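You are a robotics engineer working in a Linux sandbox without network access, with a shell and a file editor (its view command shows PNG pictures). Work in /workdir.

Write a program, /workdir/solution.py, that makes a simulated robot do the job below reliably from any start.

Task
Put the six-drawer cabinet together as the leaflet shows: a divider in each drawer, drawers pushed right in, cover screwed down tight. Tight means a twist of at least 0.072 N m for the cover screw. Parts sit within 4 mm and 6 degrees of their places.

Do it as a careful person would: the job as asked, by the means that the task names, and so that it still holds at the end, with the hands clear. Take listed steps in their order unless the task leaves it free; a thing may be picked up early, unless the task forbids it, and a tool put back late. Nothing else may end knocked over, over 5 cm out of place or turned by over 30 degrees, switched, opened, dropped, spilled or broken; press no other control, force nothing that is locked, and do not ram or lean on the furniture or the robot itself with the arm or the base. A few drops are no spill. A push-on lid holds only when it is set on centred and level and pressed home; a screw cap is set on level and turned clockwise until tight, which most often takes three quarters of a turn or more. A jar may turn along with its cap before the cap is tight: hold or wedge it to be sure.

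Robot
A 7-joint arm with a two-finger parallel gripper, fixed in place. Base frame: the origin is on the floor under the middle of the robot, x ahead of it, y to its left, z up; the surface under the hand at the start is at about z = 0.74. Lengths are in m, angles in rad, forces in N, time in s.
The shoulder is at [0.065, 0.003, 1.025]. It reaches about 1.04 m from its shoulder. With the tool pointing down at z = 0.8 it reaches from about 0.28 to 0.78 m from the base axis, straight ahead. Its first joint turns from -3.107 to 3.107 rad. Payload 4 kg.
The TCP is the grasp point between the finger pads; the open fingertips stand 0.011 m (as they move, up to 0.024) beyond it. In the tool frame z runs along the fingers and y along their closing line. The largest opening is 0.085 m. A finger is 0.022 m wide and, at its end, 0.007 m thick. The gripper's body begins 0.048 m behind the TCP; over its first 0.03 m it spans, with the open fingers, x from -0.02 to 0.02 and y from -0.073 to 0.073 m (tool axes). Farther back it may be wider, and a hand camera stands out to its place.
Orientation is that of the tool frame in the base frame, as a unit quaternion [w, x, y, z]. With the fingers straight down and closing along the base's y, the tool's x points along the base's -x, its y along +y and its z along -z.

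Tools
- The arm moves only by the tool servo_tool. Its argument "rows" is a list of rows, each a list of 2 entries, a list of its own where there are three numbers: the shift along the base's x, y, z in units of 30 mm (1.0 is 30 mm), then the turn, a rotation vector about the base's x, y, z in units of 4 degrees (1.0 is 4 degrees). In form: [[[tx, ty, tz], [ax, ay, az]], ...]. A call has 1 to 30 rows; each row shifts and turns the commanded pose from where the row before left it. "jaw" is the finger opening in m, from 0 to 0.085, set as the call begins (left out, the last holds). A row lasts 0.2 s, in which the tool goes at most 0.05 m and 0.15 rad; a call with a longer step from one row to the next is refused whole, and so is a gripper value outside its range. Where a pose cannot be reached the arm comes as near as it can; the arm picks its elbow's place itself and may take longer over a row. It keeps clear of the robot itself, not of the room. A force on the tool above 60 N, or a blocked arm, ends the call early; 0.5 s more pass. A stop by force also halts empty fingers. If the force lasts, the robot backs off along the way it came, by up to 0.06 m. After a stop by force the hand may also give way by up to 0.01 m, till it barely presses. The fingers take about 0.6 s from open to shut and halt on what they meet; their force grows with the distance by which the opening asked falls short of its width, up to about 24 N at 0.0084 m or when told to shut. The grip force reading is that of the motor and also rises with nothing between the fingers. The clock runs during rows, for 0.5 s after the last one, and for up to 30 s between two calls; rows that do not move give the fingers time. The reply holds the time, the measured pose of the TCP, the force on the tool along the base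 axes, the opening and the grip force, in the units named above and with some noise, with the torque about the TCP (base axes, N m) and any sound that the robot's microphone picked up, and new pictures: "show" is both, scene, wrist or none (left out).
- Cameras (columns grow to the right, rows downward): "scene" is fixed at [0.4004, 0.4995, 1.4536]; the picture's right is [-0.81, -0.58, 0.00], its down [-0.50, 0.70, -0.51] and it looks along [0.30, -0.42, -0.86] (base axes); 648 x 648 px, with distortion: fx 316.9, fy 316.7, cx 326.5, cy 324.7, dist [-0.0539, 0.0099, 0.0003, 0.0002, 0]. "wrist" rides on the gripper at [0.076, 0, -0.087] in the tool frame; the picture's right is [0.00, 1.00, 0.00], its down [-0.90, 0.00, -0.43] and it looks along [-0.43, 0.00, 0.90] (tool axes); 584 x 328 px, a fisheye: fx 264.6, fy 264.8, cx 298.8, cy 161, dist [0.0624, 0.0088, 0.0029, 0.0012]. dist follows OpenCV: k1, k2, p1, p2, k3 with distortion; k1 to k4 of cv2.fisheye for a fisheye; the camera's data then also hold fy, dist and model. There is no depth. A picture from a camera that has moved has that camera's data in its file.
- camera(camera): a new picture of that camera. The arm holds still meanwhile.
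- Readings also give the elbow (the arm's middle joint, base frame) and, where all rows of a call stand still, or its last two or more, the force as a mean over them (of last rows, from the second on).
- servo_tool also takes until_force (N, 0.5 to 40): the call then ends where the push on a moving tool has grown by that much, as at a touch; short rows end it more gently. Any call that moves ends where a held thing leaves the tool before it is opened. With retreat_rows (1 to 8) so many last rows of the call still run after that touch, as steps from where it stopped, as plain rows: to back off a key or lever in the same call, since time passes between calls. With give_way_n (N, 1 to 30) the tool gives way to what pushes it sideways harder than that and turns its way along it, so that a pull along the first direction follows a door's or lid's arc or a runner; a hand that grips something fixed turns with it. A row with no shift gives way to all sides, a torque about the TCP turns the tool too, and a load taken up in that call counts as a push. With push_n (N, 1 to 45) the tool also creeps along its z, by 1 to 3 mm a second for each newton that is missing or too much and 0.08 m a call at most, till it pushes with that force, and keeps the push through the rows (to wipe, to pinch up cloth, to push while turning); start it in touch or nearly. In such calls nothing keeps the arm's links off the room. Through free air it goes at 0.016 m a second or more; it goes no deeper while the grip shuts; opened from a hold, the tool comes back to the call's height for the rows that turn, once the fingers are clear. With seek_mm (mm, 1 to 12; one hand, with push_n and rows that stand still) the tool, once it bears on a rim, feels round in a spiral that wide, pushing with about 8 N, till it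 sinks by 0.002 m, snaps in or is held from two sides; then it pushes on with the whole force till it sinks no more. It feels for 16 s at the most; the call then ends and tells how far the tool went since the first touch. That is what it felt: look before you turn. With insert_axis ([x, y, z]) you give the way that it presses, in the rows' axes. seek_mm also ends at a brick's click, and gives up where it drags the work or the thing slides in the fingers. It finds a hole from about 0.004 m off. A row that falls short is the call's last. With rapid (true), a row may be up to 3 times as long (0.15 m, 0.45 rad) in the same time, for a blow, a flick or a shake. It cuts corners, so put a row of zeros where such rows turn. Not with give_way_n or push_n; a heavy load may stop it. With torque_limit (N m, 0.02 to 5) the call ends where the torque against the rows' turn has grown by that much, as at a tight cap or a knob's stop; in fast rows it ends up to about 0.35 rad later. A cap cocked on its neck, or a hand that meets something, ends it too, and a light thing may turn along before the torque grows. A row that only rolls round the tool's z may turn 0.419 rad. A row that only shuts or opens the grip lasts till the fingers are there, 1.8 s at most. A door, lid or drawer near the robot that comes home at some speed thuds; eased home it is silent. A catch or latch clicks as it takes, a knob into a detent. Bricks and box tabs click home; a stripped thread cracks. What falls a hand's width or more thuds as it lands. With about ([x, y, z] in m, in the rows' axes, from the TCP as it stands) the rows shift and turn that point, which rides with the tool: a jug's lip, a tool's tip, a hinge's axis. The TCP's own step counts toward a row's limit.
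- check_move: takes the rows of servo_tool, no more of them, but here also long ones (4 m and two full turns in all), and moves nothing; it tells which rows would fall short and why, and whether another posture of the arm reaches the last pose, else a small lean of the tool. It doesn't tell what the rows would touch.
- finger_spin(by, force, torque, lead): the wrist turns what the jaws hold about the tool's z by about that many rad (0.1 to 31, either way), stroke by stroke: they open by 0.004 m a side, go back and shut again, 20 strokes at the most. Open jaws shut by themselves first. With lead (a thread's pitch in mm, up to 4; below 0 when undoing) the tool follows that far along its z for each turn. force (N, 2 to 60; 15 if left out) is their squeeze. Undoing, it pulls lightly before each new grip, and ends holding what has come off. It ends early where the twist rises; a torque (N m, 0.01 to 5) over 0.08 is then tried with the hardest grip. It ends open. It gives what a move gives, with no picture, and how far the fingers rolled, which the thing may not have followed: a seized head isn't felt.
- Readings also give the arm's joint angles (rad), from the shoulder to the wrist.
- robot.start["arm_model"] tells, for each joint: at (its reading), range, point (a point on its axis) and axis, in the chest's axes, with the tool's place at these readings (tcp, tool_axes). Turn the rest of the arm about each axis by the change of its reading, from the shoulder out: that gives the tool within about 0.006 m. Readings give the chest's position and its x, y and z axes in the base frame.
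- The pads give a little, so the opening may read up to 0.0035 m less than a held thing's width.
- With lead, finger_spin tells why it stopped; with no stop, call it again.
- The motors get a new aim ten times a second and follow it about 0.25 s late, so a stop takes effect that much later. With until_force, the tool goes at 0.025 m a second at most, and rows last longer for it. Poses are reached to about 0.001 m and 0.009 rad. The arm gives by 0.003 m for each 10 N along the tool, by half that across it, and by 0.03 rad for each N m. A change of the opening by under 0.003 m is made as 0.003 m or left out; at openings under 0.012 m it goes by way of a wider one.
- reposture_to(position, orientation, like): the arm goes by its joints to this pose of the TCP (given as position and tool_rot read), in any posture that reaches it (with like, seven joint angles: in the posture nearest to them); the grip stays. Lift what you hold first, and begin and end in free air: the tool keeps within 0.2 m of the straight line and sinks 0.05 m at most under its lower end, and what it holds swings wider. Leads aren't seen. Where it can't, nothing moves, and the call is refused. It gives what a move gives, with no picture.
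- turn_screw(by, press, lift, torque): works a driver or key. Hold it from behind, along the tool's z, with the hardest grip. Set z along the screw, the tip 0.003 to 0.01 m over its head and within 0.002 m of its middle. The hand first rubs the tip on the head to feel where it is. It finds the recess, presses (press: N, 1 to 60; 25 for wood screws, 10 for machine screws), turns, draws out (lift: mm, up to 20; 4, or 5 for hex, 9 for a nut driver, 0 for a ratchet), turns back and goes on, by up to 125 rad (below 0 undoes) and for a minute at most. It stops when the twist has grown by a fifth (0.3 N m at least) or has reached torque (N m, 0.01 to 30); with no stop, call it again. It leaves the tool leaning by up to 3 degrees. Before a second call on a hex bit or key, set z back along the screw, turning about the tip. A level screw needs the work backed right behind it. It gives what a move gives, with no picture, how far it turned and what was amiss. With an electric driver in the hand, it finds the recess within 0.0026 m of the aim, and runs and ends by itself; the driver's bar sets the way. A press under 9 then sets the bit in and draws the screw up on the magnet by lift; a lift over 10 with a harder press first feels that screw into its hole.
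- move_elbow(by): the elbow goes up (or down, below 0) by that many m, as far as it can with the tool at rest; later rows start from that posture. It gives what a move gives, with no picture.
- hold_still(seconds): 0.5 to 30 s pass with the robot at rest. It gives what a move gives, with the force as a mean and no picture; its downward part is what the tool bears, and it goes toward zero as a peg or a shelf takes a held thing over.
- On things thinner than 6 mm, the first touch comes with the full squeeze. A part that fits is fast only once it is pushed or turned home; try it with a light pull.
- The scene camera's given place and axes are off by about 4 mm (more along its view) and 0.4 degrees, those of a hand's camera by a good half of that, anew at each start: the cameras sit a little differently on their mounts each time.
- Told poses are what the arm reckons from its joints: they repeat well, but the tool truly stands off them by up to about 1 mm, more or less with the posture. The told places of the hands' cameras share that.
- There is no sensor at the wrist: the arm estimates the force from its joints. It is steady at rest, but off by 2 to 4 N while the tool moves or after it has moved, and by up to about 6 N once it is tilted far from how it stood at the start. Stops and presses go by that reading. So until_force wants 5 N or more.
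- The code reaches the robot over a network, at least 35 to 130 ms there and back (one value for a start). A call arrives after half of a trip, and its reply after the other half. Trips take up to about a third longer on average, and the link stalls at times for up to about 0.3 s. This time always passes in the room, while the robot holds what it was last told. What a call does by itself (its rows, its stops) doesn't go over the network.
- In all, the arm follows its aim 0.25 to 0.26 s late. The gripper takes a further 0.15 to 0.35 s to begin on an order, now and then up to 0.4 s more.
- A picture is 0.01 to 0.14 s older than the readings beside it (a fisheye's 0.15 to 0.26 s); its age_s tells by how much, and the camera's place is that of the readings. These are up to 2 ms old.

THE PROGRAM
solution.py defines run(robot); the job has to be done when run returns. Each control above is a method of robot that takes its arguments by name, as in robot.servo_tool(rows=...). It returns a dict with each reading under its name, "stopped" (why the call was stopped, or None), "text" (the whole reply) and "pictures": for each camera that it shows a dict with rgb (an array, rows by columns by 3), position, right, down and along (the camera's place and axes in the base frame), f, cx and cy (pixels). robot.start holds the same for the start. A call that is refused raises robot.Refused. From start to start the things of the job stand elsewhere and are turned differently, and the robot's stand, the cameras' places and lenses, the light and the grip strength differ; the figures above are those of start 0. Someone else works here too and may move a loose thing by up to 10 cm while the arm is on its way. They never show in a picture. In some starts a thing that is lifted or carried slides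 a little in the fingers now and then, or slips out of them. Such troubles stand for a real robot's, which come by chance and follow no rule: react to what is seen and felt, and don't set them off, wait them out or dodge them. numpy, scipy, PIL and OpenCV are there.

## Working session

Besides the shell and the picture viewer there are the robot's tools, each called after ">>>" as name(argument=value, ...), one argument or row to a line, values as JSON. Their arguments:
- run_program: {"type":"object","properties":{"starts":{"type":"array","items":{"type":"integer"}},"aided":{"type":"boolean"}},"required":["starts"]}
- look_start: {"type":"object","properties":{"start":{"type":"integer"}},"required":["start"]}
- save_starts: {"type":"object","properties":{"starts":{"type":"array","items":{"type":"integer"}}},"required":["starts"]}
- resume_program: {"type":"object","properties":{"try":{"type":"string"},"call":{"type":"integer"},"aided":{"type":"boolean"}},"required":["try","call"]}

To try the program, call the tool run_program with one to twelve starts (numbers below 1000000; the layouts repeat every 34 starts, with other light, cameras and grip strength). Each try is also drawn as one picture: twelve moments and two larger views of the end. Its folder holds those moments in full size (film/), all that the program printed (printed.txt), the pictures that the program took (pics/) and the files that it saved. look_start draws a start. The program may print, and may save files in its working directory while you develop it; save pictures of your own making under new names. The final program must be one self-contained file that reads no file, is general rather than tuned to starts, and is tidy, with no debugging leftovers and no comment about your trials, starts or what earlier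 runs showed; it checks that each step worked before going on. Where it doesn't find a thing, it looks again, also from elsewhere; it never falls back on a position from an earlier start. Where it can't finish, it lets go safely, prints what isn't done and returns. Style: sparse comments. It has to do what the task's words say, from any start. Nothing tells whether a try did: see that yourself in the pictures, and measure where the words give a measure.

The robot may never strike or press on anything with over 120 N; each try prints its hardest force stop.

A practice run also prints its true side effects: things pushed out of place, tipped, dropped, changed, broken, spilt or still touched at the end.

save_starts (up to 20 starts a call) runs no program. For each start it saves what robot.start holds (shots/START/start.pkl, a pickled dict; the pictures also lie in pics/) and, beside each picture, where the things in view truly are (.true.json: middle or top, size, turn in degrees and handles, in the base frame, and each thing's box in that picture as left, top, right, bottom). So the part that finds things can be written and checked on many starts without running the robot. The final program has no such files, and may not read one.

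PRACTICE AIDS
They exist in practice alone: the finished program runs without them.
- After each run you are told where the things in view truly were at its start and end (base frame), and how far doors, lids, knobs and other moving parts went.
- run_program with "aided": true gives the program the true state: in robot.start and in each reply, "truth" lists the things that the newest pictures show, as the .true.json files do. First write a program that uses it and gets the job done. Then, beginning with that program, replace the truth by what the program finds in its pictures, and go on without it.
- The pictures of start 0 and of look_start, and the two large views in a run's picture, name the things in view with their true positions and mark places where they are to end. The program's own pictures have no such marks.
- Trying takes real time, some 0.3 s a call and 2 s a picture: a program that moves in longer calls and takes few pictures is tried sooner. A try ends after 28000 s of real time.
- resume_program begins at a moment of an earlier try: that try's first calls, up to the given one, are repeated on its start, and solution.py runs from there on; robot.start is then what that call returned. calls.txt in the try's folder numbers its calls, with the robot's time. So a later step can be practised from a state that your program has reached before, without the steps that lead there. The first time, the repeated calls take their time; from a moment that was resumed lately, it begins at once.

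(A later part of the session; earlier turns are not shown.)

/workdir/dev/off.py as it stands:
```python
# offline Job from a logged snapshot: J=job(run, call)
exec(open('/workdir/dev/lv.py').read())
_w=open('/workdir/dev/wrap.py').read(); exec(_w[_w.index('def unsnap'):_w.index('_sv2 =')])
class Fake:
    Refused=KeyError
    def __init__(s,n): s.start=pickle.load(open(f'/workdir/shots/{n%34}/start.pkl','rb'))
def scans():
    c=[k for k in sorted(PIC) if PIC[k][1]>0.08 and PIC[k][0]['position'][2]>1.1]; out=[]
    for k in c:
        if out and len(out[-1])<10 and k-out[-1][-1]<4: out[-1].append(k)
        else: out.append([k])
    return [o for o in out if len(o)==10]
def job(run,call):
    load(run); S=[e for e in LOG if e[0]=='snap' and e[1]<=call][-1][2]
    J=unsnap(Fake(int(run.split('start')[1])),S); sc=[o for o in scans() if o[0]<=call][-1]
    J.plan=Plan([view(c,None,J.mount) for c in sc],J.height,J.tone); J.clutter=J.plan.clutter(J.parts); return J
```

```bash
cd /workdir && cat src/d_sight.py
```

```text
# ---------------------------------------------------------------- pictures

# log(red / green) and log(blue / green), less the table's
TINTS = {'table': [(0, 0)], 'grey': [(-0.06, 0.15)], 'teal': [(-0.3, 0.28)], 'wood': [(0.2, -0.1)],
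         'blue': [(-0.4, 0.75), (-0.7, 1.0)], 'yellow': [(0.2, -0.8), (0.22, -1.5)], 'other': [(-0.6, -0.3), (0.7, -0.3)]}
COLOURS = list(TINTS)


class View:
    """A picture of the wrist camera, with the tool's pose and the opening at that moment."""

    def __init__(self, reply, mount):
        self.lens = picture = reply['pictures']['wrist']
        self.width = reply['width']
        self.image = picture['rgb'].astype(np.float32)
        axes = Rotation.from_matrix(np.stack([picture['right'], picture['down'], picture['along']], 1)).as_matrix()
        self.tool = pose(reply['position'], axes @ MOUNT[:3, :3].T)
        self.camera = self.tool @ mount
        grain = np.abs(self.image - cv2.GaussianBlur(self.image, (0, 0), 2))
        self.faint = 0.8 + 1.1 * np.median(grain)
        self.labels = None

    def project(self, points):
        p, lens = apply(inv(self.camera), points), self.lens
        r = np.hypot(p[..., 0], p[..., 1]) + 1e-12
        angle = np.arctan2(r, p[..., 2])
        scale = angle * np.polyval(list(lens['dist'][3::-1]) + [1], angle ** 2) / r
        return np.stack([p[..., 0] * scale * lens['f'] + lens['cx'], p[..., 1] * scale * lens['fy'] + lens['cy']], -1)

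    def shows(self, points, others=(), border=4):
        """Which points lie in the picture, not hidden by the hand or the other parts."""
        pixels, eye = self.project(points), self.camera[:3, 3]
        seen = ((pixels > border) & (pixels < np.array(self.image.shape[1::-1]) - 1 - border)).all(1)
        for boxes, T in [(finger_boxes(self.width), self.tool)] + [(part.shape.boxes, part.pose) for part in others]:
            seen[seen] = ~hides(boxes, apply(inv(T), eye), apply(inv(T), points[seen]))
        return seen

    def tones(self, blur=1.2):
        """Per pixel: the two colour ratios and the brightness, as logarithms."""
        r, g, b = np.log(cv2.GaussianBlur(self.image, (0, 0), blur) + 3).transpose(2, 0, 1)
        return np.stack([r - g, b - g, g], -1)

    def colours(self, points, table):
        """The index in COLOURS of what the picture shows at these points."""
        if self.labels is None:
            tones = self.tones() - table
            away = [np.min([np.linalg.norm(tones[..., :2] - tint, axis=-1) for tint in TINTS[name]], 0) for name in COLOURS]
            self.labels = np.argmin(away, 0)
            self.labels[(self.labels < 2) & (tones[..., 2] < -1.2)] = COLOURS.index('other')
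        return self.labels[self.cells(self.project(points))]

    def cells(self, pixels):
        """Rows and columns of the nearest pixels."""
        pixels = np.clip(np.rint(pixels).astype(int), 0, np.array(self.image.shape[1::-1]) - 1)
        return pixels[..., 1], pixels[..., 0]

    def likeness(self, colour, table):
        """Per pixel, from -1 to 1, how much more it is like this colour than like any other, glare allowed for."""
        tones, white = self.tones(0.8) - table, np.array(TINTS['grey'][0])
        own = np.min([np.linalg.norm(tones[..., :2] - tint - glare * (white - tint), axis=-1) + 0.06 * glare
                      for tint in TINTS[colour] for glare in (0, 0.2, 0.4, 0.6)], 0)
        rest = np.min([np.linalg.norm(tones[..., :2] - tint, axis=-1) for name in COLOURS if name != colour for tint in TINTS[name]], 0)
        return np.where((colour == 'grey') & (tones[..., 2] < -1), -1, np.clip((rest - own) / 0.08, -1, 1))

    def edges(self, parts):
        """For each of 12 directions, how far each pixel is from an edge that runs so and is none of the parts'."""
        smooth = cv2.GaussianBlur(self.image, (0, 0), 0.9)
        dx, dy = (cv2.Sobel(smooth, -1, *order, scale=1 / 8) for order in ((1, 0), (0, 1)))
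        xx, yy, xy = ((a * b).sum(2) for a, b in ((dx, dx), (dy, dy), (dx, dy)))
        across, slope = 0.5 * np.arctan2(2 * xy, xx - yy), np.sqrt(xx + yy)
        grid, step = np.mgrid[:slope.shape[0], :slope.shape[1]], np.array([np.sin(across), np.cos(across)])
        ridge = slope > np.maximum(1.6 * self.faint, np.maximum(*(ndimage.map_coordinates(slope, grid + k * step, order=1) for k in (-1, 1))))
        known = np.zeros((12,) + slope.shape, np.uint8)
        for part in parts:
            edges = Edges(self, part.shape, part.pose, [other for other in parts if other is not part], 0, 9999)
            bins = np.rint(np.arctan2(*edges.normals.T[::-1]) * 12 / np.pi).astype(int) % 12
            known[(bins, *self.cells(edges.pixels))] = 1
        maps = []
        for i in range(12):
            along = ridge & (np.abs(wrap(2 * across - i * np.pi / 6)) < 0.55)
            old = cv2.dilate(known[i], np.ones((5, 5))) > 0
            maps.append(np.minimum(*(cv2.distanceTransform(np.uint8(~mask), cv2.DIST_L2, 3) + extra
                                     for mask, extra in ((along & ~old, 0), (along, 1.5)))))
        return np.array(maps)

    def ground(self, size):
        """The picture without what is smaller than so many pixels, and how much each pixel stands out from that."""
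        plain = copy.copy(self)
        plain.image, plain.labels = np.float32(cv2.medianBlur(np.uint8(self.image), size)), None
        return plain, np.abs(self.tones(0.8) - plain.tones(0.8)) @ np.float32([1, 2, 0.5])


def table_tone(views):
    tones = np.concatenate([view.tones(2)[10:200:3, 100:-100:3].reshape(-1, 3) for view in views])
    counts, *bins = np.histogram2d(tones[:, 0], tones[:, 1], 100, [[-1, 1], [-1, 1]])
    counts = ndimage.gaussian_filter(counts, 1)
    # The table is the most yellowish of the colours that fill much of the pictures.
    peaks = np.argwhere((counts == ndimage.maximum_filter(counts, 5)) & (counts > 0.3 * counts.max()))
    i, j = peaks[peaks[:, 1].argmin()]
    return np.median(tones[np.linalg.norm(tones[:, :2] - [bins[0][i] + 0.01, bins[1][j] + 0.01], axis=1) < 0.05], 0)


# ---------------------------------------------------------------- fitting a shape's edges to pictures

class Edges:
    """The edges that a picture shows across a shape's outline, up to reach pixels from it."""

    def __init__(self, view, shape, T, others, reach, most=900):
        self.view = view
        local, tangents = shape.outline(apply(inv(T), view.camera[:3, 3]))
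        points, tangents = apply(T, local), tangents @ T[:3, :3].T
        pixels = view.project(points)
        along = (view.project(points + 1e-3 * tangents) - pixels) / 1e-3
        length = np.linalg.norm(along, axis=1)
        keep = np.flatnonzero((isinstance(shape, Lines) | view.shows(points, others)) & (length > 2))
        keep = keep[::len(keep) // most + 1]
        self.local, self.pixels, self.normals = local[keep], pixels[keep], unit(along[keep])[:, ::-1] * [-1, 1]
        self.worth = np.minimum(2 * np.linalg.norm(np.cross(unit(points - view.camera[:3, 3]), unit(tangents)), axis=1), 1)[keep]
        along = unit(along[keep]) * np.clip(length[keep, None] / 10, 0.25, 1)
        steps = np.arange(-np.ceil(2 * reach) - 5, np.ceil(2 * reach) + 6) / 2
        self.offsets = steps[4:-4]
        self.peaks = self.strength = np.zeros((0, len(self.offsets)))
        if len(keep):
            xy = (self.pixels[:, None] + steps[:, None] * self.normals[:, None]).astype(np.float32)
            profile = np.mean([cv2.remap(view.image, xy + np.float32(k * along[:, None]), None, cv2.INTER_CUBIC,
                                         borderMode=cv2.BORDER_REPLICATE) for k in (-2.4, -1.2, 0, 1.2, 2.4)], 0)
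            slope = np.linalg.norm(2 * ndimage.gaussian_filter1d(profile, 1.3, axis=1, order=1), axis=2)[:, 3:-3]
            before, at, after = slope[:, :-2], slope[:, 1:-1], slope[:, 2:]
            self.peaks = self.offsets + 0.25 * (before - after) / np.minimum(before - 2 * at + after, -1e-6)
            self.strength = np.clip((at / view.faint - 1) / 2.5, 0, 1) * ((at > before) & (at >= after))

    def match(self, spread):
        """Takes the likeliest edge for each point; gives how many points' worth of the outline are borne out."""
        merit = self.strength * np.exp(-0.5 * (np.clip(self.peaks / spread, -9, 9)) ** 2)
        best = np.arange(len(merit)), merit.argmax(1)
        self.weights = self.strength[best]
        self.found = self.pixels + self.normals * np.where(self.weights > 0, self.peaks[best], 0)[:, None]
        return merit[best] @ self.worth

    def misfit(self, T, pivot):
        """Pixels from the outline to the matched edges, and how the outline answers to a nudge about the pivot."""
        points = apply(T, self.local)
        pixels = self.view.project(points)
        pull = np.stack([((self.view.project(points + 1e-5 * axis) - pixels) * self.normals).sum(1) / 1e-5
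                         for axis in pivot[:3, :3].T], 1)
        return ((self.found - pixels) * self.normals).sum(1), np.c_[pull, np.cross(apply(inv(pivot), points), pull)]

    def trust(self, miss, spread):
        return self.weights * self.worth / (1 + (miss / spread) ** 2) ** 2 / 0.7 ** 2


def slack(x=0.0, y=0.0, z=0.0, rx=0.0, ry=0.0, rz=0.0):
    """How far a pose may be off, in mm and degrees."""
    return np.array([x * MM, y * MM, z * MM, rx * DEG, ry * DEG, rz * DEG]) + 1e-7


def search(shape, T, views, doubt, pivot, others):
    """The nudge within the doubt that puts most of the outline on edges, tried over the three widest ways."""
    sets = [Edges(view, shape, T, others, 1, 900 // len(views)) for view in views]
    for edges in sets:
        edges.match(1)
    motion = np.concatenate([edges.misfit(T, pivot)[1] for edges in sets]) * doubt
    if len(motion) < 3:
        return np.zeros(6)
    travel = np.sqrt(np.mean(motion ** 2, 0))
    ways = np.argsort(-travel)[:3]
    counts = np.clip(np.ceil(travel[ways] / 0.6), 1, 14).astype(int)
    blur = max(0.6, 0.8 * (travel[ways] / counts).max())
    reach = min(np.percentile(np.abs(motion[:, ways]).sum(1), 90) + 2, 45)
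    sets = [Edges(view, shape, T, others, reach, 900 // len(views)) for view in views]
    strength = np.concatenate([edges.strength * edges.worth[:, None] for edges in sets])
    merit = ndimage.grey_dilation(np.log(strength + 1e-3), mode='nearest',
                                  structure=-0.5 * (np.arange(-12, 13)[None] / 2 / blur) ** 2)
    merit = np.exp(merit).astype(np.float32)
    merit[:, [0, -1]] = 0
    grid = np.array(list(itertools.product(*[np.linspace(-1, 1, 2 * n + 1) for n in counts])), np.float32)
    columns = np.float32(2 * motion[:, ways]) @ grid.T + np.float32(merit.shape[1] / 2)
    score = np.take_along_axis(merit, np.clip(columns, 0, merit.shape[1] - 1).astype(np.int32), 1).mean(0)
    step = np.zeros(6)
    step[ways] = grid[np.argmax(score * (1 - 0.03 * (grid ** 2).sum(1)))]
    return step * doubt


def fit(shape, T, views, doubt, pivot=None, others=()):
    """The pose near T that suits the pictures, the share of the outline that they bear out, and its point count."""
    pivot = T if pivot is None else pivot
    step = search(shape, T, views, doubt, pivot, others)
    for spread in (1.5, 1.0, 0.7):
        sets = [Edges(view, shape, nudge(T, step, pivot), others, 2 * spread) for view in views]
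        merit, count = sum(edges.match(spread) for edges in sets), sum(edges.worth.sum() for edges in sets)
        for _ in range(3):
            normal, pull = np.diag(4 / doubt ** 2), -4 * step / doubt ** 2
            for edges in sets:
                miss, motion = edges.misfit(nudge(T, step, pivot), pivot)
                weighed = motion.T * edges.trust(miss, spread)
                normal, pull = normal + weighed @ motion, pull + weighed @ miss
            step = step + np.linalg.solve(normal, pull)
    return nudge(T, step, pivot), merit / max(count, 8), count


def fit_held(shape, T, view, pivot, others):
    """As fit, for a part between the pads: it can slide and swivel along them, and hardly move across them."""
    options = [fit(shape, T, [view], slack(1.5, 0.7, 1.2, 0.7, 1.2, 0.7), pivot, others)]
    for swivel in (0, -5, 5, -10, 10, -16, 16):
        slid, share, count = fit(shape, nudge(T, slack(z=2, ry=swivel), pivot), [view], slack(6, 0.7, 6, 0.7, 3.5, 0.7), pivot, others)
        options.append((slid, share - 0.04 - 0.002 * abs(swivel), count))
    return max(options, key=lambda option: (option[1] - 0.3) * option[2])


def plate_end(part, T, view, table):
    """How far along its length a plate seen edge-on stands from T, by the lower corner nearer the camera."""
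    side, offsets = np.sign(apply(inv(T), view.camera[:3, 3])[0]), np.arange(-60, 61) * 1e-4
    points = apply(T, [[(side * (part.shape.high[0] + x), y * part.shape.high[1], 0) for y in (-0.4, 0, 0.4)] for x in offsets])
    profile = cv2.remap(view.image, np.float32(view.project(points)), None, cv2.INTER_CUBIC).mean(1)
    tones = np.log(np.maximum(ndimage.gaussian_filter1d(profile, 3, axis=0), 0) + 3)
    tints = tones[:, [0, 2]] - tones[:, [1]] - table[:2]
    change = np.linalg.norm(tints[20:] - tints[:-20], axis=1)
    edge = 10 + np.argmax(change >= max(0.6 * change.max(), 0.15))
    if change.max() < 0.15 or np.linalg.norm(tints[:edge - 9].mean(0) - TINTS[part.kind.colour][0]) > 0.3:
        return np.inf
    slope = np.linalg.norm(ndimage.gaussian_filter1d(profile, 3.5, axis=0, order=1), axis=1)
    return side * offsets[edge + np.argmax(slope[edge:edge + 13])]


def lying_screw(views, spot):
    """The pose of a screw that lies near a spot on a plain level, and how well its silhouette matches."""
    xy = np.stack(np.mgrid[-56:57, -56:57], -1) * 0.5 * MM
    points = spot + np.dstack([xy, np.full(xy.shape[:2], 0.0033)])
    odd = np.mean([cv2.remap(np.minimum(view.ground(41)[1], 0.45), np.float32(view.project(points)), None, cv2.INTER_LINEAR)
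                   for view in views], 0)
    options = []
    for yaw in np.arange(0, 360, 5) * DEG:
        along, across = np.abs((xy[28:-28, 28:-28] @ turn(z=yaw)[:2, :2] - [[[[0, 0]]], [[[0.0067, 0]]]]) / MM).transpose(3, 0, 1, 2)
        out = np.minimum(np.maximum(along[0] - 8.7, across[0] - 2.1), np.maximum(along[1] - 2.4, across[1] - 4.15))
        score = cv2.matchTemplate(odd, np.float32(np.clip(0.5 - out, 0, 1)), cv2.TM_CCOEFF_NORMED, mask=np.float32(out < 4))
        score = np.nan_to_num(score, posinf=0)
        cell = np.unravel_index(score.argmax(), score.shape)
        options.append((flat(*spot + np.r_[xy[28:, 28:][cell], 0], yaw) @ LYING, score[cell]))
    return max(options, key=lambda option: option[1])


def screw_near(views, spot, table, parts):
    """The pose of a screw that lies or stands near a spot on a plain level; None if the pictures show something else."""
    T, match = lying_screw(views, spot)
    share = fit(SCREW, T, views, slack(1, 1, 0, rz=3), pose(spot), parts)[1]
    standing, borne, _ = fit(SCREW, shift(*apply(T, SCREW.centre)[:2], spot[2]), views, slack(7, 7, 0), pose(spot), parts)
    if borne > share + 0.1:
        T, share = standing, borne
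    metal, beside = [], []
    for view in views:
        steel = view.likeness('grey', table)
        metal.append(steel[view.cells(view.project(apply(T, np.linspace(0.002, 0.016, 8)[:, None] * UP)))].mean())
        angles = np.arange(120) * 3 * DEG
        rings = apply(T, SCREW.centre) + np.arange(15, 28, 3)[:, None, None] * MM * (np.c_[np.cos(angles), np.sin(angles)] @ view.camera[:3, :2].T)
        beside.append(np.median(((steel > 0) & (view.ground(41)[1] > 0.12))[view.cells(view.project(rings))].sum(1)))
    # Metal that goes on beyond a screw's length may be the shaft of a tool.
    return T if max(metal) > 0.2 and match + share > (1.13 if min(beside) < 2 else 1.28) else None


def support(shape, T, views, others=()):
    """The share of the outline that the pictures bear out; a middling one if little of it is seen."""
    sets = [Edges(view, shape, T, others, 2) for view in views]
    return (sum(edges.match(0.8) for edges in sets) + 3) / (sum(edges.worth.sum() for edges in sets) + 10)


def facing(shape, T, views, others=()):
    """By how much the pictures favour the pose over the same turned about."""
    return support(shape.marks(), T, views, others) - support(shape.marks(), T @ ABOUT, views, others)


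def calibrate(views, known, mount, height):
    """Adjusts the camera's mount, the table's height, the parts' poses and the arm's small errors to one another."""
    pairs, parts = [], [part for part in known if not part.base]
    for (i, view), (j, part) in itertools.product(enumerate(views), enumerate(parts)):
        others = [other for other in known if other is not part]
        if view.shows(apply(part.pose, part.shape.corners)).sum() >= 4:
            T, share, count = fit(part.shape, part.pose, [view], slack(9, 9, 4, rz=4), others=others)
            if share > 0.35 and count > 60:
                pairs.append((i, j, T, others))
    doubt = np.concatenate([slack(3, 3, 3, 0.3, 0.3, 0.3), [0.5 * MM]] + [slack(0.4, 0.4, 0.4, 0.04, 0.04, 0.04)] * len(views)
                           + [slack(30, 30, 0, rz=20)] * len(parts))
    state, tools, places = np.zeros(len(doubt)), [view.tool for view in views], [part.pose for part in parts]
    sets = [Edges(views[i], parts[j].shape, T, others, 2) for i, j, T, others in pairs]
    pads = [Edges(view, PADS, fit(PADS, view.tool, [view], slack(5, 5, 8))[0], (), 2) for view in views[::2]]
    for spread in (8, 3, 1.5, 1.0, 0.7, 0.7):
        if spread < 1.5:
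            sets = [Edges(views[i], parts[j].shape, parts[j].pose, others, 2 * spread) for i, j, _, others in pairs]
        normal, pull = np.diag(1 / doubt ** 2), -state / doubt ** 2
        for (i, j, _, _), edges in zip(pairs, sets):
            edges.match(min(spread, 1))
            miss, by_part = edges.misfit(parts[j].pose, places[j])
            by_mount, by_arm = (-edges.misfit(parts[j].pose, pivot)[1] for pivot in (views[i].camera, tools[i]))
            motion = np.c_[by_mount, by_part[:, 2], by_arm, by_part]
            columns = np.r_[0:7, 7 + 6 * i + np.arange(6), 7 + 6 * (len(views) + j) + np.arange(6)]
            weighed = motion.T * edges.trust(miss, spread)
            normal[np.ix_(columns, columns)] += weighed @ motion
            pull[columns] += weighed @ miss
        for edges, step in zip(pads, state[7:].reshape(-1, 6)[::2]):
            edges.match(1)
            miss, motion = edges.misfit(nudge(edges.view.tool, step, edges.view.tool), edges.view.camera)
            normal[:6, :6] += motion.T * edges.trust(miss, spread) @ motion
            pull[:6] -= motion.T * edges.trust(miss, spread) @ miss
        state += np.linalg.solve(normal, pull)
        steps, fixed = state[7:].reshape(-1, 6), nudge(mount, state[:6], mount)
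        for view, tool, step in zip(views, tools, steps):
            view.camera = nudge(tool, step, tool) @ fixed
        for part, place, step in zip(parts, places, steps[len(views):]):
            part.move_to(shift(z=state[6]) @ nudge(place, step, place))
    return fixed, height + state[6]


# ---------------------------------------------------------------- finding a part that lies anyhow

def evidence(views, points, colour, table, parts):
    """Per point, from -1 to 1, how far the pictures tell of something of this colour that is none of the parts."""
    votes = np.array([np.float32(view.likeness(colour, table))[view.cells(view.project(points))] for view in views])
    some = np.flatnonzero((votes > 0.3).sum(0) > len(views) // 8)
    votes, voters = votes[:, some], np.full(len(some), 0.25 * len(views))
    for view, vote in zip(views, votes):
        eye, seen = view.camera[:3, 3], view.shows(points[some], parts)
        vote *= seen
        new = view.shows(eye + 3 * (points[some[vote > 0]] - eye), [part for part in parts if part.kind.colour == colour])
        vote[vote > 0] *= np.where(new, 1, 0.25)
        voters += 0.75 * seen
    total = np.full(len(points), -1.0)
    total[some] = np.maximum((np.minimum(votes, 1.5 * votes).sum(0) - 0.5) / voters, -1)
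    return total


class Search:
    """Anneals many poses of a shape toward those that fill a field of evidence and put their edges on the pictures'."""

    def __init__(self, shape, field, origin, cell, views, parts):
        self.shape, self.field, self.origin, self.cell = shape, field, origin, cell
        self.views = [(view, view.edges(parts)) for view in views]
        self.middle = (shape.points.min(0) + shape.points.max(0)) / 2 * UP
        self.radius = np.linalg.norm(shape.high - shape.centre)
        chosen = np.linspace(0, len(shape.points) - 1, 60).astype(int)
        self.edge, self.tangents = shape.points[chosen] - self.middle, unit(shape.tangents[chosen])
        pull = np.minimum(0.7 * cell, shape.high - shape.centre)
        inner = np.r_[shape.points[chosen], (shape.points[chosen[::2]] + shape.points[chosen[::-2]]) / 2]
        self.inner = np.clip(inner, shape.low + pull, shape.high - pull) - self.middle

    def score(self, R, at, blur):
        """blur is how far a pose may be off."""
        turned = R.as_matrix().transpose(0, 2, 1)
        cells = (self.inner @ turned + at[:, None] - self.origin) / self.cell
        score = ndimage.map_coordinates(self.field, cells.transpose(2, 0, 1), order=1, cval=-1).mean(1)
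        points, tangents = self.edge @ turned + at[:, None], self.tangents @ turned
        for view, distances in self.views if blur < 0.15 * self.radius else ():
            pixels = view.project(points)
            along = view.project(points + 1e-4 * tangents) - pixels
            bins = np.rint(np.arctan2(along[..., 0], -along[..., 1]) * 12 / np.pi).astype(int) % 12
            near = 1 / (1 + (distances[(bins, *view.cells(pixels))] / (1 + blur * 600)) ** 2)
            score += 1.5 * near.mean(1) / len(self.views)
        return score

    def poses(self):
        """The distinct poses that come out, the best first."""
        rng = np.random.default_rng(0)
        marked = ndimage.gaussian_filter(np.maximum(self.field, 0), self.radius / self.cell / 4).ravel() ** 3 + 1e-15
        cells = np.unravel_index(rng.choice(len(marked), 30000, p=marked / marked.sum()), self.field.shape)
        at, R = self.origin + self.cell * np.c_[cells], Rotation.from_quat(rng.normal(size=(30000, 4)))
        scores = self.score(R, at, self.radius)
        for stage, spread in enumerate(np.geomspace(0.3, 0.006, 24)):
            keep = np.argsort(-scores)[:max(16, int(500 * 0.8 ** stage))]
            noise = rng.normal(size=(len(keep), 30, 6)) * spread * (np.arange(30) > 0)[:, None]
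            at = (at[keep, None] + 0.5 * self.radius * noise[..., :3]).reshape(-1, 3)
            R = Rotation.from_rotvec(noise[..., 3:].reshape(-1, 3)) * R[np.repeat(keep, 30)]
            scores = self.score(R, at, spread * self.radius)
            best = scores.reshape(-1, 30).argmax(1) + 30 * np.arange(len(keep))
            R, at, scores = R[best], at[best], scores[best]
        found = []
        for i in np.argsort(-scores):
            T = pose(at[i], R[i].as_matrix()) @ pose(-self.middle)
            if all(self.shape.apart(T, other) > 0.004 for other in found):
                found.append(T)
        return found

    def filled(self, T):
        return self.score(Rotation.from_matrix(T[None, :3, :3]), apply(T, [self.middle]), self.radius)[0]


def locate(part, views, far_views, spot, height, table, parts):
    """The pose of a part that lies anyhow near a spot, and how well the pictures bear it out."""
    shape = part.shape
    radius = np.linalg.norm(shape.high - shape.centre)
    cell, reach = min(0.004, radius / 14), 1.2 * radius + 0.025
    origin = np.r_[spot[:2] - reach, max(height - cell / 2, spot[2] - reach)]
    grid = np.stack(np.mgrid[tuple(slice(a, b, cell) for a, b in zip(origin, spot + reach))], -1)
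    points = grid.reshape(-1, 3)
    field = evidence(views + far_views, points, part.kind.colour, table, parts)
    for other in parts:
        field[field > -1] -= inside(other.shape.boxes, apply(inv(other.pose), points[field > -1]), -cell / 2)
    search = Search(shape, (field - (points[:, 2] < height)).reshape(grid.shape[:3]), origin, cell, views, parts)
    middle, options = pose(search.middle), []
    for guess in search.poses()[:3]:
        guesses = [guess @ middle @ turn(*np.pi * axis) @ inv(middle) for axis in np.r_[np.zeros((1, 3)), np.eye(3)]]
        for T in [max(guesses, key=lambda T: T[2, 2])] if part.kind.holder else guesses:
            for doubt in (slack(2, 2, 2, 0.5, 0.5, 0.5), slack(1, 1, 1, 2, 2, 2)):
                T, share, count = fit(shape, T, views, doubt, T @ middle, parts)
            sunk = max(0, height - 0.003 - apply(T, shape.boxes.transpose(0, 2, 1))[..., 2].min())
            merit = share * count / (count + 15) + min(0, search.filled(T) - 0.1) - 30 * sunk + 0.02 * T[2, 2]
            options.append((merit, (merit - 0.33) * count, T))
    # A pose with few edges in sight suits a bare outline well; the one that accounts for more edges is the true one.
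    return max(options, key=lambda option: option[1])[2], max(option[0] for option in options)
```

```bash
cd /workdir && cat /tmp/t.py; cat dev/ed.py; cat dev/wrap.py | head -80
```

```text
exec(open('/workdir/dev/off.py').read())
six=lambda D:'(%.1f %.1f %.1f|%.1f %.1f)'%(*(D[:3,3]*1e3),*rotvec(D)[:2]/DEG)
K={'held':(slack(1.5,0.7,0.5,1.5,3),slack(5,0.7,0.5,1.5,3)),'tap':(slack(2.5,1,0,1.5,5),slack(6,1,0,1.5,5)),'close':(slack(1.5,1.5,0.3,rz=2),slack(3.5,3.5,0.3,rz=2))}
n=0; shares=[]; ims=[]
for d in sorted(glob.glob('runs/03[6-9]*')):
    load(d)
    for i,e in enumerate(LOG):
        if e[0]=='fit' and e[2]=='SCREW':
            for k,(a,b) in K.items():
                if np.allclose(e[5],a):
                    sh,T,vs,_,pv,oth,r=args(i); w=fit(sh,T,vs,b,pv,oth); n+=1; shares.append(r[1])
                    dd=np.linalg.norm(w[0][:3,3]-r[0][:3,3])
                    if dd>0.0009 or r[1]<0.5:
                        print(len(ims)//2,d[5:8],d[-2:],i,e[1],k,'%.2f/%d'%r[1:],'wide %.2f/%d'%w[1:],'d%.1f'%(dd*1e3))
                        u=np.rint(vs[0].project(apply(r[0],SCREW.centre))).astype(int).clip(30,[550,295]); bx=(u[0]-20,u[1]-30,u[0]+20,u[1]+30)
                        ims+=[draw(vs[0],[(sh,q[0])],bx,3,str(len(ims)//2)) for q in (r,w)]
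print(n,np.percentile(shares,[5,25,50,75]).round(2)); sheet(ims,12)
def sub(p,*pairs):
    p='/workdir/src/'+p; s=open(p).read()
    for a,b in zip(pairs[::2],pairs[1::2]):
        assert s.count(a)==1,(p,a,s.count(a)); s=s.replace(a,b)
    open(p,'w').write(s)


# ---- dev logging
import pickle, traceback, time
FUSE = [None]; JOB = [None]; PLAN = [lambda part: None]; LOG = []; LINES = []; CALL = [0]; TRUTH = [None]; NOW = [0]
def say(*a): LINES.append('%4d %5.0f ' % (CALL[0], NOW[0]) + ' '.join(str(x) for x in a))
def six(D): return '(%.1f %.1f %.1f | %.1f %.1f %.1f)' % (*(D[:3, 3] * 1e3), *(rotvec(D) / DEG))
SHN = {id(v): k for k, v in list(globals().items()) if isinstance(v, Shape)}
class Spy:
    def __init__(s, r): s.r = r; s.start = r.start; s.Refused = r.Refused
    def drop(s, k):
        rows = k['rows']
        if FUSE[0] >= len(rows): FUSE[0] -= len(rows); return s.r.servo_tool(**k)
        n, FUSE[0] = FUSE[0], None; Z = [[[0, 0, 0], [0, 0, 0]]]
        if n: s.r.servo_tool(**dict(k, rows=rows[:n], show='none')); CALL[0] += 1
        s.r.servo_tool(rows=(rows[n:n + 3] + Z * 3)[:3], jaw=min(0.085, JOB[0].grip.width + 0.012), until_force=10) if 'until_force' in k else s.r.servo_tool(rows=(rows[n:n + 3] + Z * 3)[:3], jaw=min(0.085, JOB[0].grip.width + 0.012))
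        s.r.servo_tool(rows=Z * 3); CALL[0] += 2
        rep = s.r.servo_tool(rows=Z, jaw=0, show=k.get('show', 'none')); rep['stopped'] = 'INJECTED at z %.0f' % (rep['position'][2] * 1e3 - 740); return rep
    def __getattr__(s, n):
        f = getattr(s.r, n)
        def g(**k):
            try: rep = s.drop(k) if n == 'servo_tool' and FUSE[0] is not None and JOB[0].held and 'jaw' not in k else f(**k)
            except s.Refused as e: say('REFUSED', n, str(e)[:200]); raise
            CALL[0] += 1; NOW[0] = rep.get('time', NOW[0])
            if rep.get('truth'): TRUTH[0] = rep['truth']; LOG.append(('truth', CALL[0], rep['truth']))
            for p in (rep.get('pictures') or {}).values(): p['call'] = CALL[0]
            extra = [l for l in rep.get('text', '').split('\n') if not l.startswith(('time', 'position', 'tool_rot', 'force:', 'torque:', 'width', 'grasp_force', 'joint angles', 'elbow', 'chest', 'truth', 'pictures', 'picture', 'mean force', 'joints allow')) and l.strip()]
            if 'as much as was asked' in (rep.get('stopped') or ''): say('  touch', rep['stopped'][11:17], 'z%.1f' % (rep['position'][2] * 1e3 - 740))
            elif rep.get('stopped') or extra: say('  !', n, 'z%.0f' % (rep.get('position', [0, 0, 0])[2] * 1e3 - 740), (rep.get('stopped') or '')[:60], '|'.join(e for e in extra if not e.startswith('stopped'))[:130])
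            LOG.append(('call', CALL[0], n, k, {a: b for a, b in rep.items() if a not in ('pictures', 'truth', 'text')}))
            return rep
        return g
_View = View.__init__
def _vi(s, reply, *a, **k):
    _View(s, reply, *a, **k); picture = s.lens; s.call = picture.get('call', 0)
    LOG.append(('view', s.call, dict({a: b for a, b in picture.items() if a != 'rgb'}, tcp=reply['position']), s.width))
View.__init__ = _vi
_fit = fit; QUIET = [0]
def nm(sh): return SHN.get(id(sh)) or (sh.boxes, sh.points, sh.tangents)
def lab(sh): return SHN.get(id(sh), 'whole%d' % len(sh.boxes))
def fit(shape, T, views, doubt, pivot=None, others=(), **k):
    r = _fit(shape, T, views, doubt, pivot, others, **k); P = T if pivot is None else pivot
    if not QUIET[0]:
        say('   fit', len(LOG), lab(shape), six(inv(P) @ r[0] @ inv(T) @ P), '%.2f/%d' % r[1:3])
        LOG.append(('fit', CALL[0], nm(shape), T, [(v.call, v.camera) for v in views], doubt, pivot, [(SHN.get(id(o.shape)), o.pose) for o in others], r))
    return r
def quiet(f):
    def g(*a, **k):
        QUIET[0] += 1
        try: return f(*a, **k)
        finally: QUIET[0] -= 1
    return g
_fh = quiet(fit_held)
def fit_held(shape, T, view, pivot, others):
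    r = _fh(shape, T, view, pivot, others); P = pivot
    say('   HELD', len(LOG), SHN.get(id(shape)), six(inv(P) @ r[0] @ inv(T) @ P), '%.2f/%d' % r[1:3])
    LOG.append(('fit', CALL[0], SHN.get(id(shape)), T, [(view.call, view.camera)], None, pivot, [(SHN.get(id(o.shape)), o.pose) for o in others], r))
    return r
_pe = plate_end
def plate_end(*a):
    r = _pe(*a); say('   end %.1f' % (r * 1e3)); return r
_cal = quiet(calibrate)
def calibrate(*a):
    r = _cal(*a); say('calibrate', six(inv(MOUNT) @ r[0]), round(r[1], 4)); return r
_facing = facing
def facing(shape, *a):
    r = _facing(shape, *a)
    if not QUIET[0]: say('   facing', SHN.get(id(shape)), round(r, 2))
    return r
_find = quiet(Bench.find)
def _c(s, part, *a):
    r = _find(s, part, *a); T = part.pose; FOUND.append('%s %.2f(%.0f,%.0f,%.0f)' % (part.name[:5], r, T[0, 3] * 1e3, T[1, 3] * 1e3, yaw_of(T) / DEG)); return r
Bench.find = _c; FOUND = []
_sv = Bench.survey
def _s(s, *a):
    try: return _sv(s, *a)
    finally: say('found', ' '.join(FOUND)); FOUND.clear()
Bench.survey = _s
_move = Arm.move
def _m(s, *g, **k):
```

View /workdir/v/a.png

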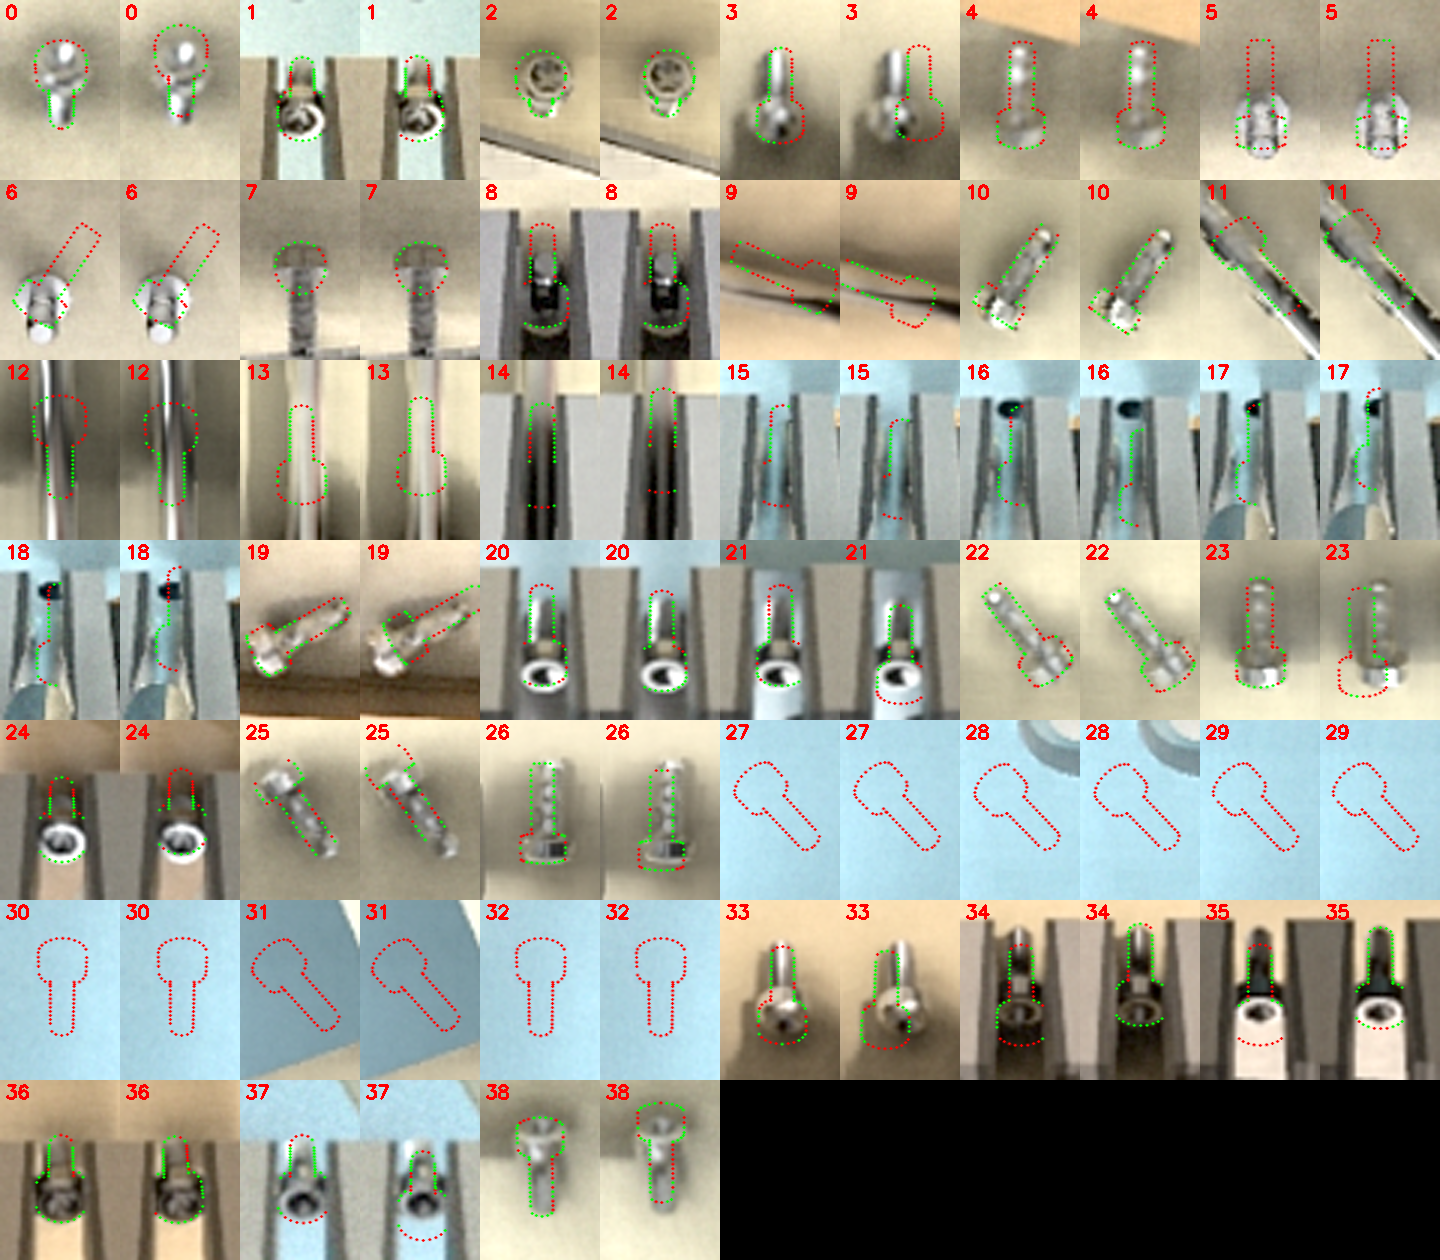

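```bash
cd /workdir && python /tmp/t.py 2>&1 | grep -E 'held|tap' | cut -c1-80
```

```text
1 036 16 2210 743 held 0.65/43 wide 0.59/44 d1.0
8 037 19 1657 536 held 0.49/47 wide 0.48/47 d0.1
14 037 21 3072 1012 held 0.60/35 wide 0.60/35 d3.1
15 037 21 3092 1018 tap 0.44/22 wide 0.64/21 d4.1
16 037 21 3122 1031 tap 0.59/29 wide 0.72/28 d6.9
17 037 21 3266 1101 tap 0.66/27 wide 0.56/28 d4.2
18 037 21 3316 1124 tap 0.60/28 wide 0.49/28 d4.4
20 037 24 1393 433 held 0.68/47 wide 0.76/47 d1.3
21 037 24 1405 436 tap 0.66/47 wide 0.60/49 d6.1
24 038 27 1083 332 held 0.79/22 wide 0.78/24 d1.7
34 039 t2 1372 433 held 0.50/44 wide 0.80/45 d4.3
35 039 t2 1378 435 held 0.44/43 wide 0.72/43 d3.6
36 039 t2 1743 595 held 0.72/42 wide 0.75/45 d1.1
37 039 29 1218 378 held 0.56/42 wide 0.56/42 d3.4
```

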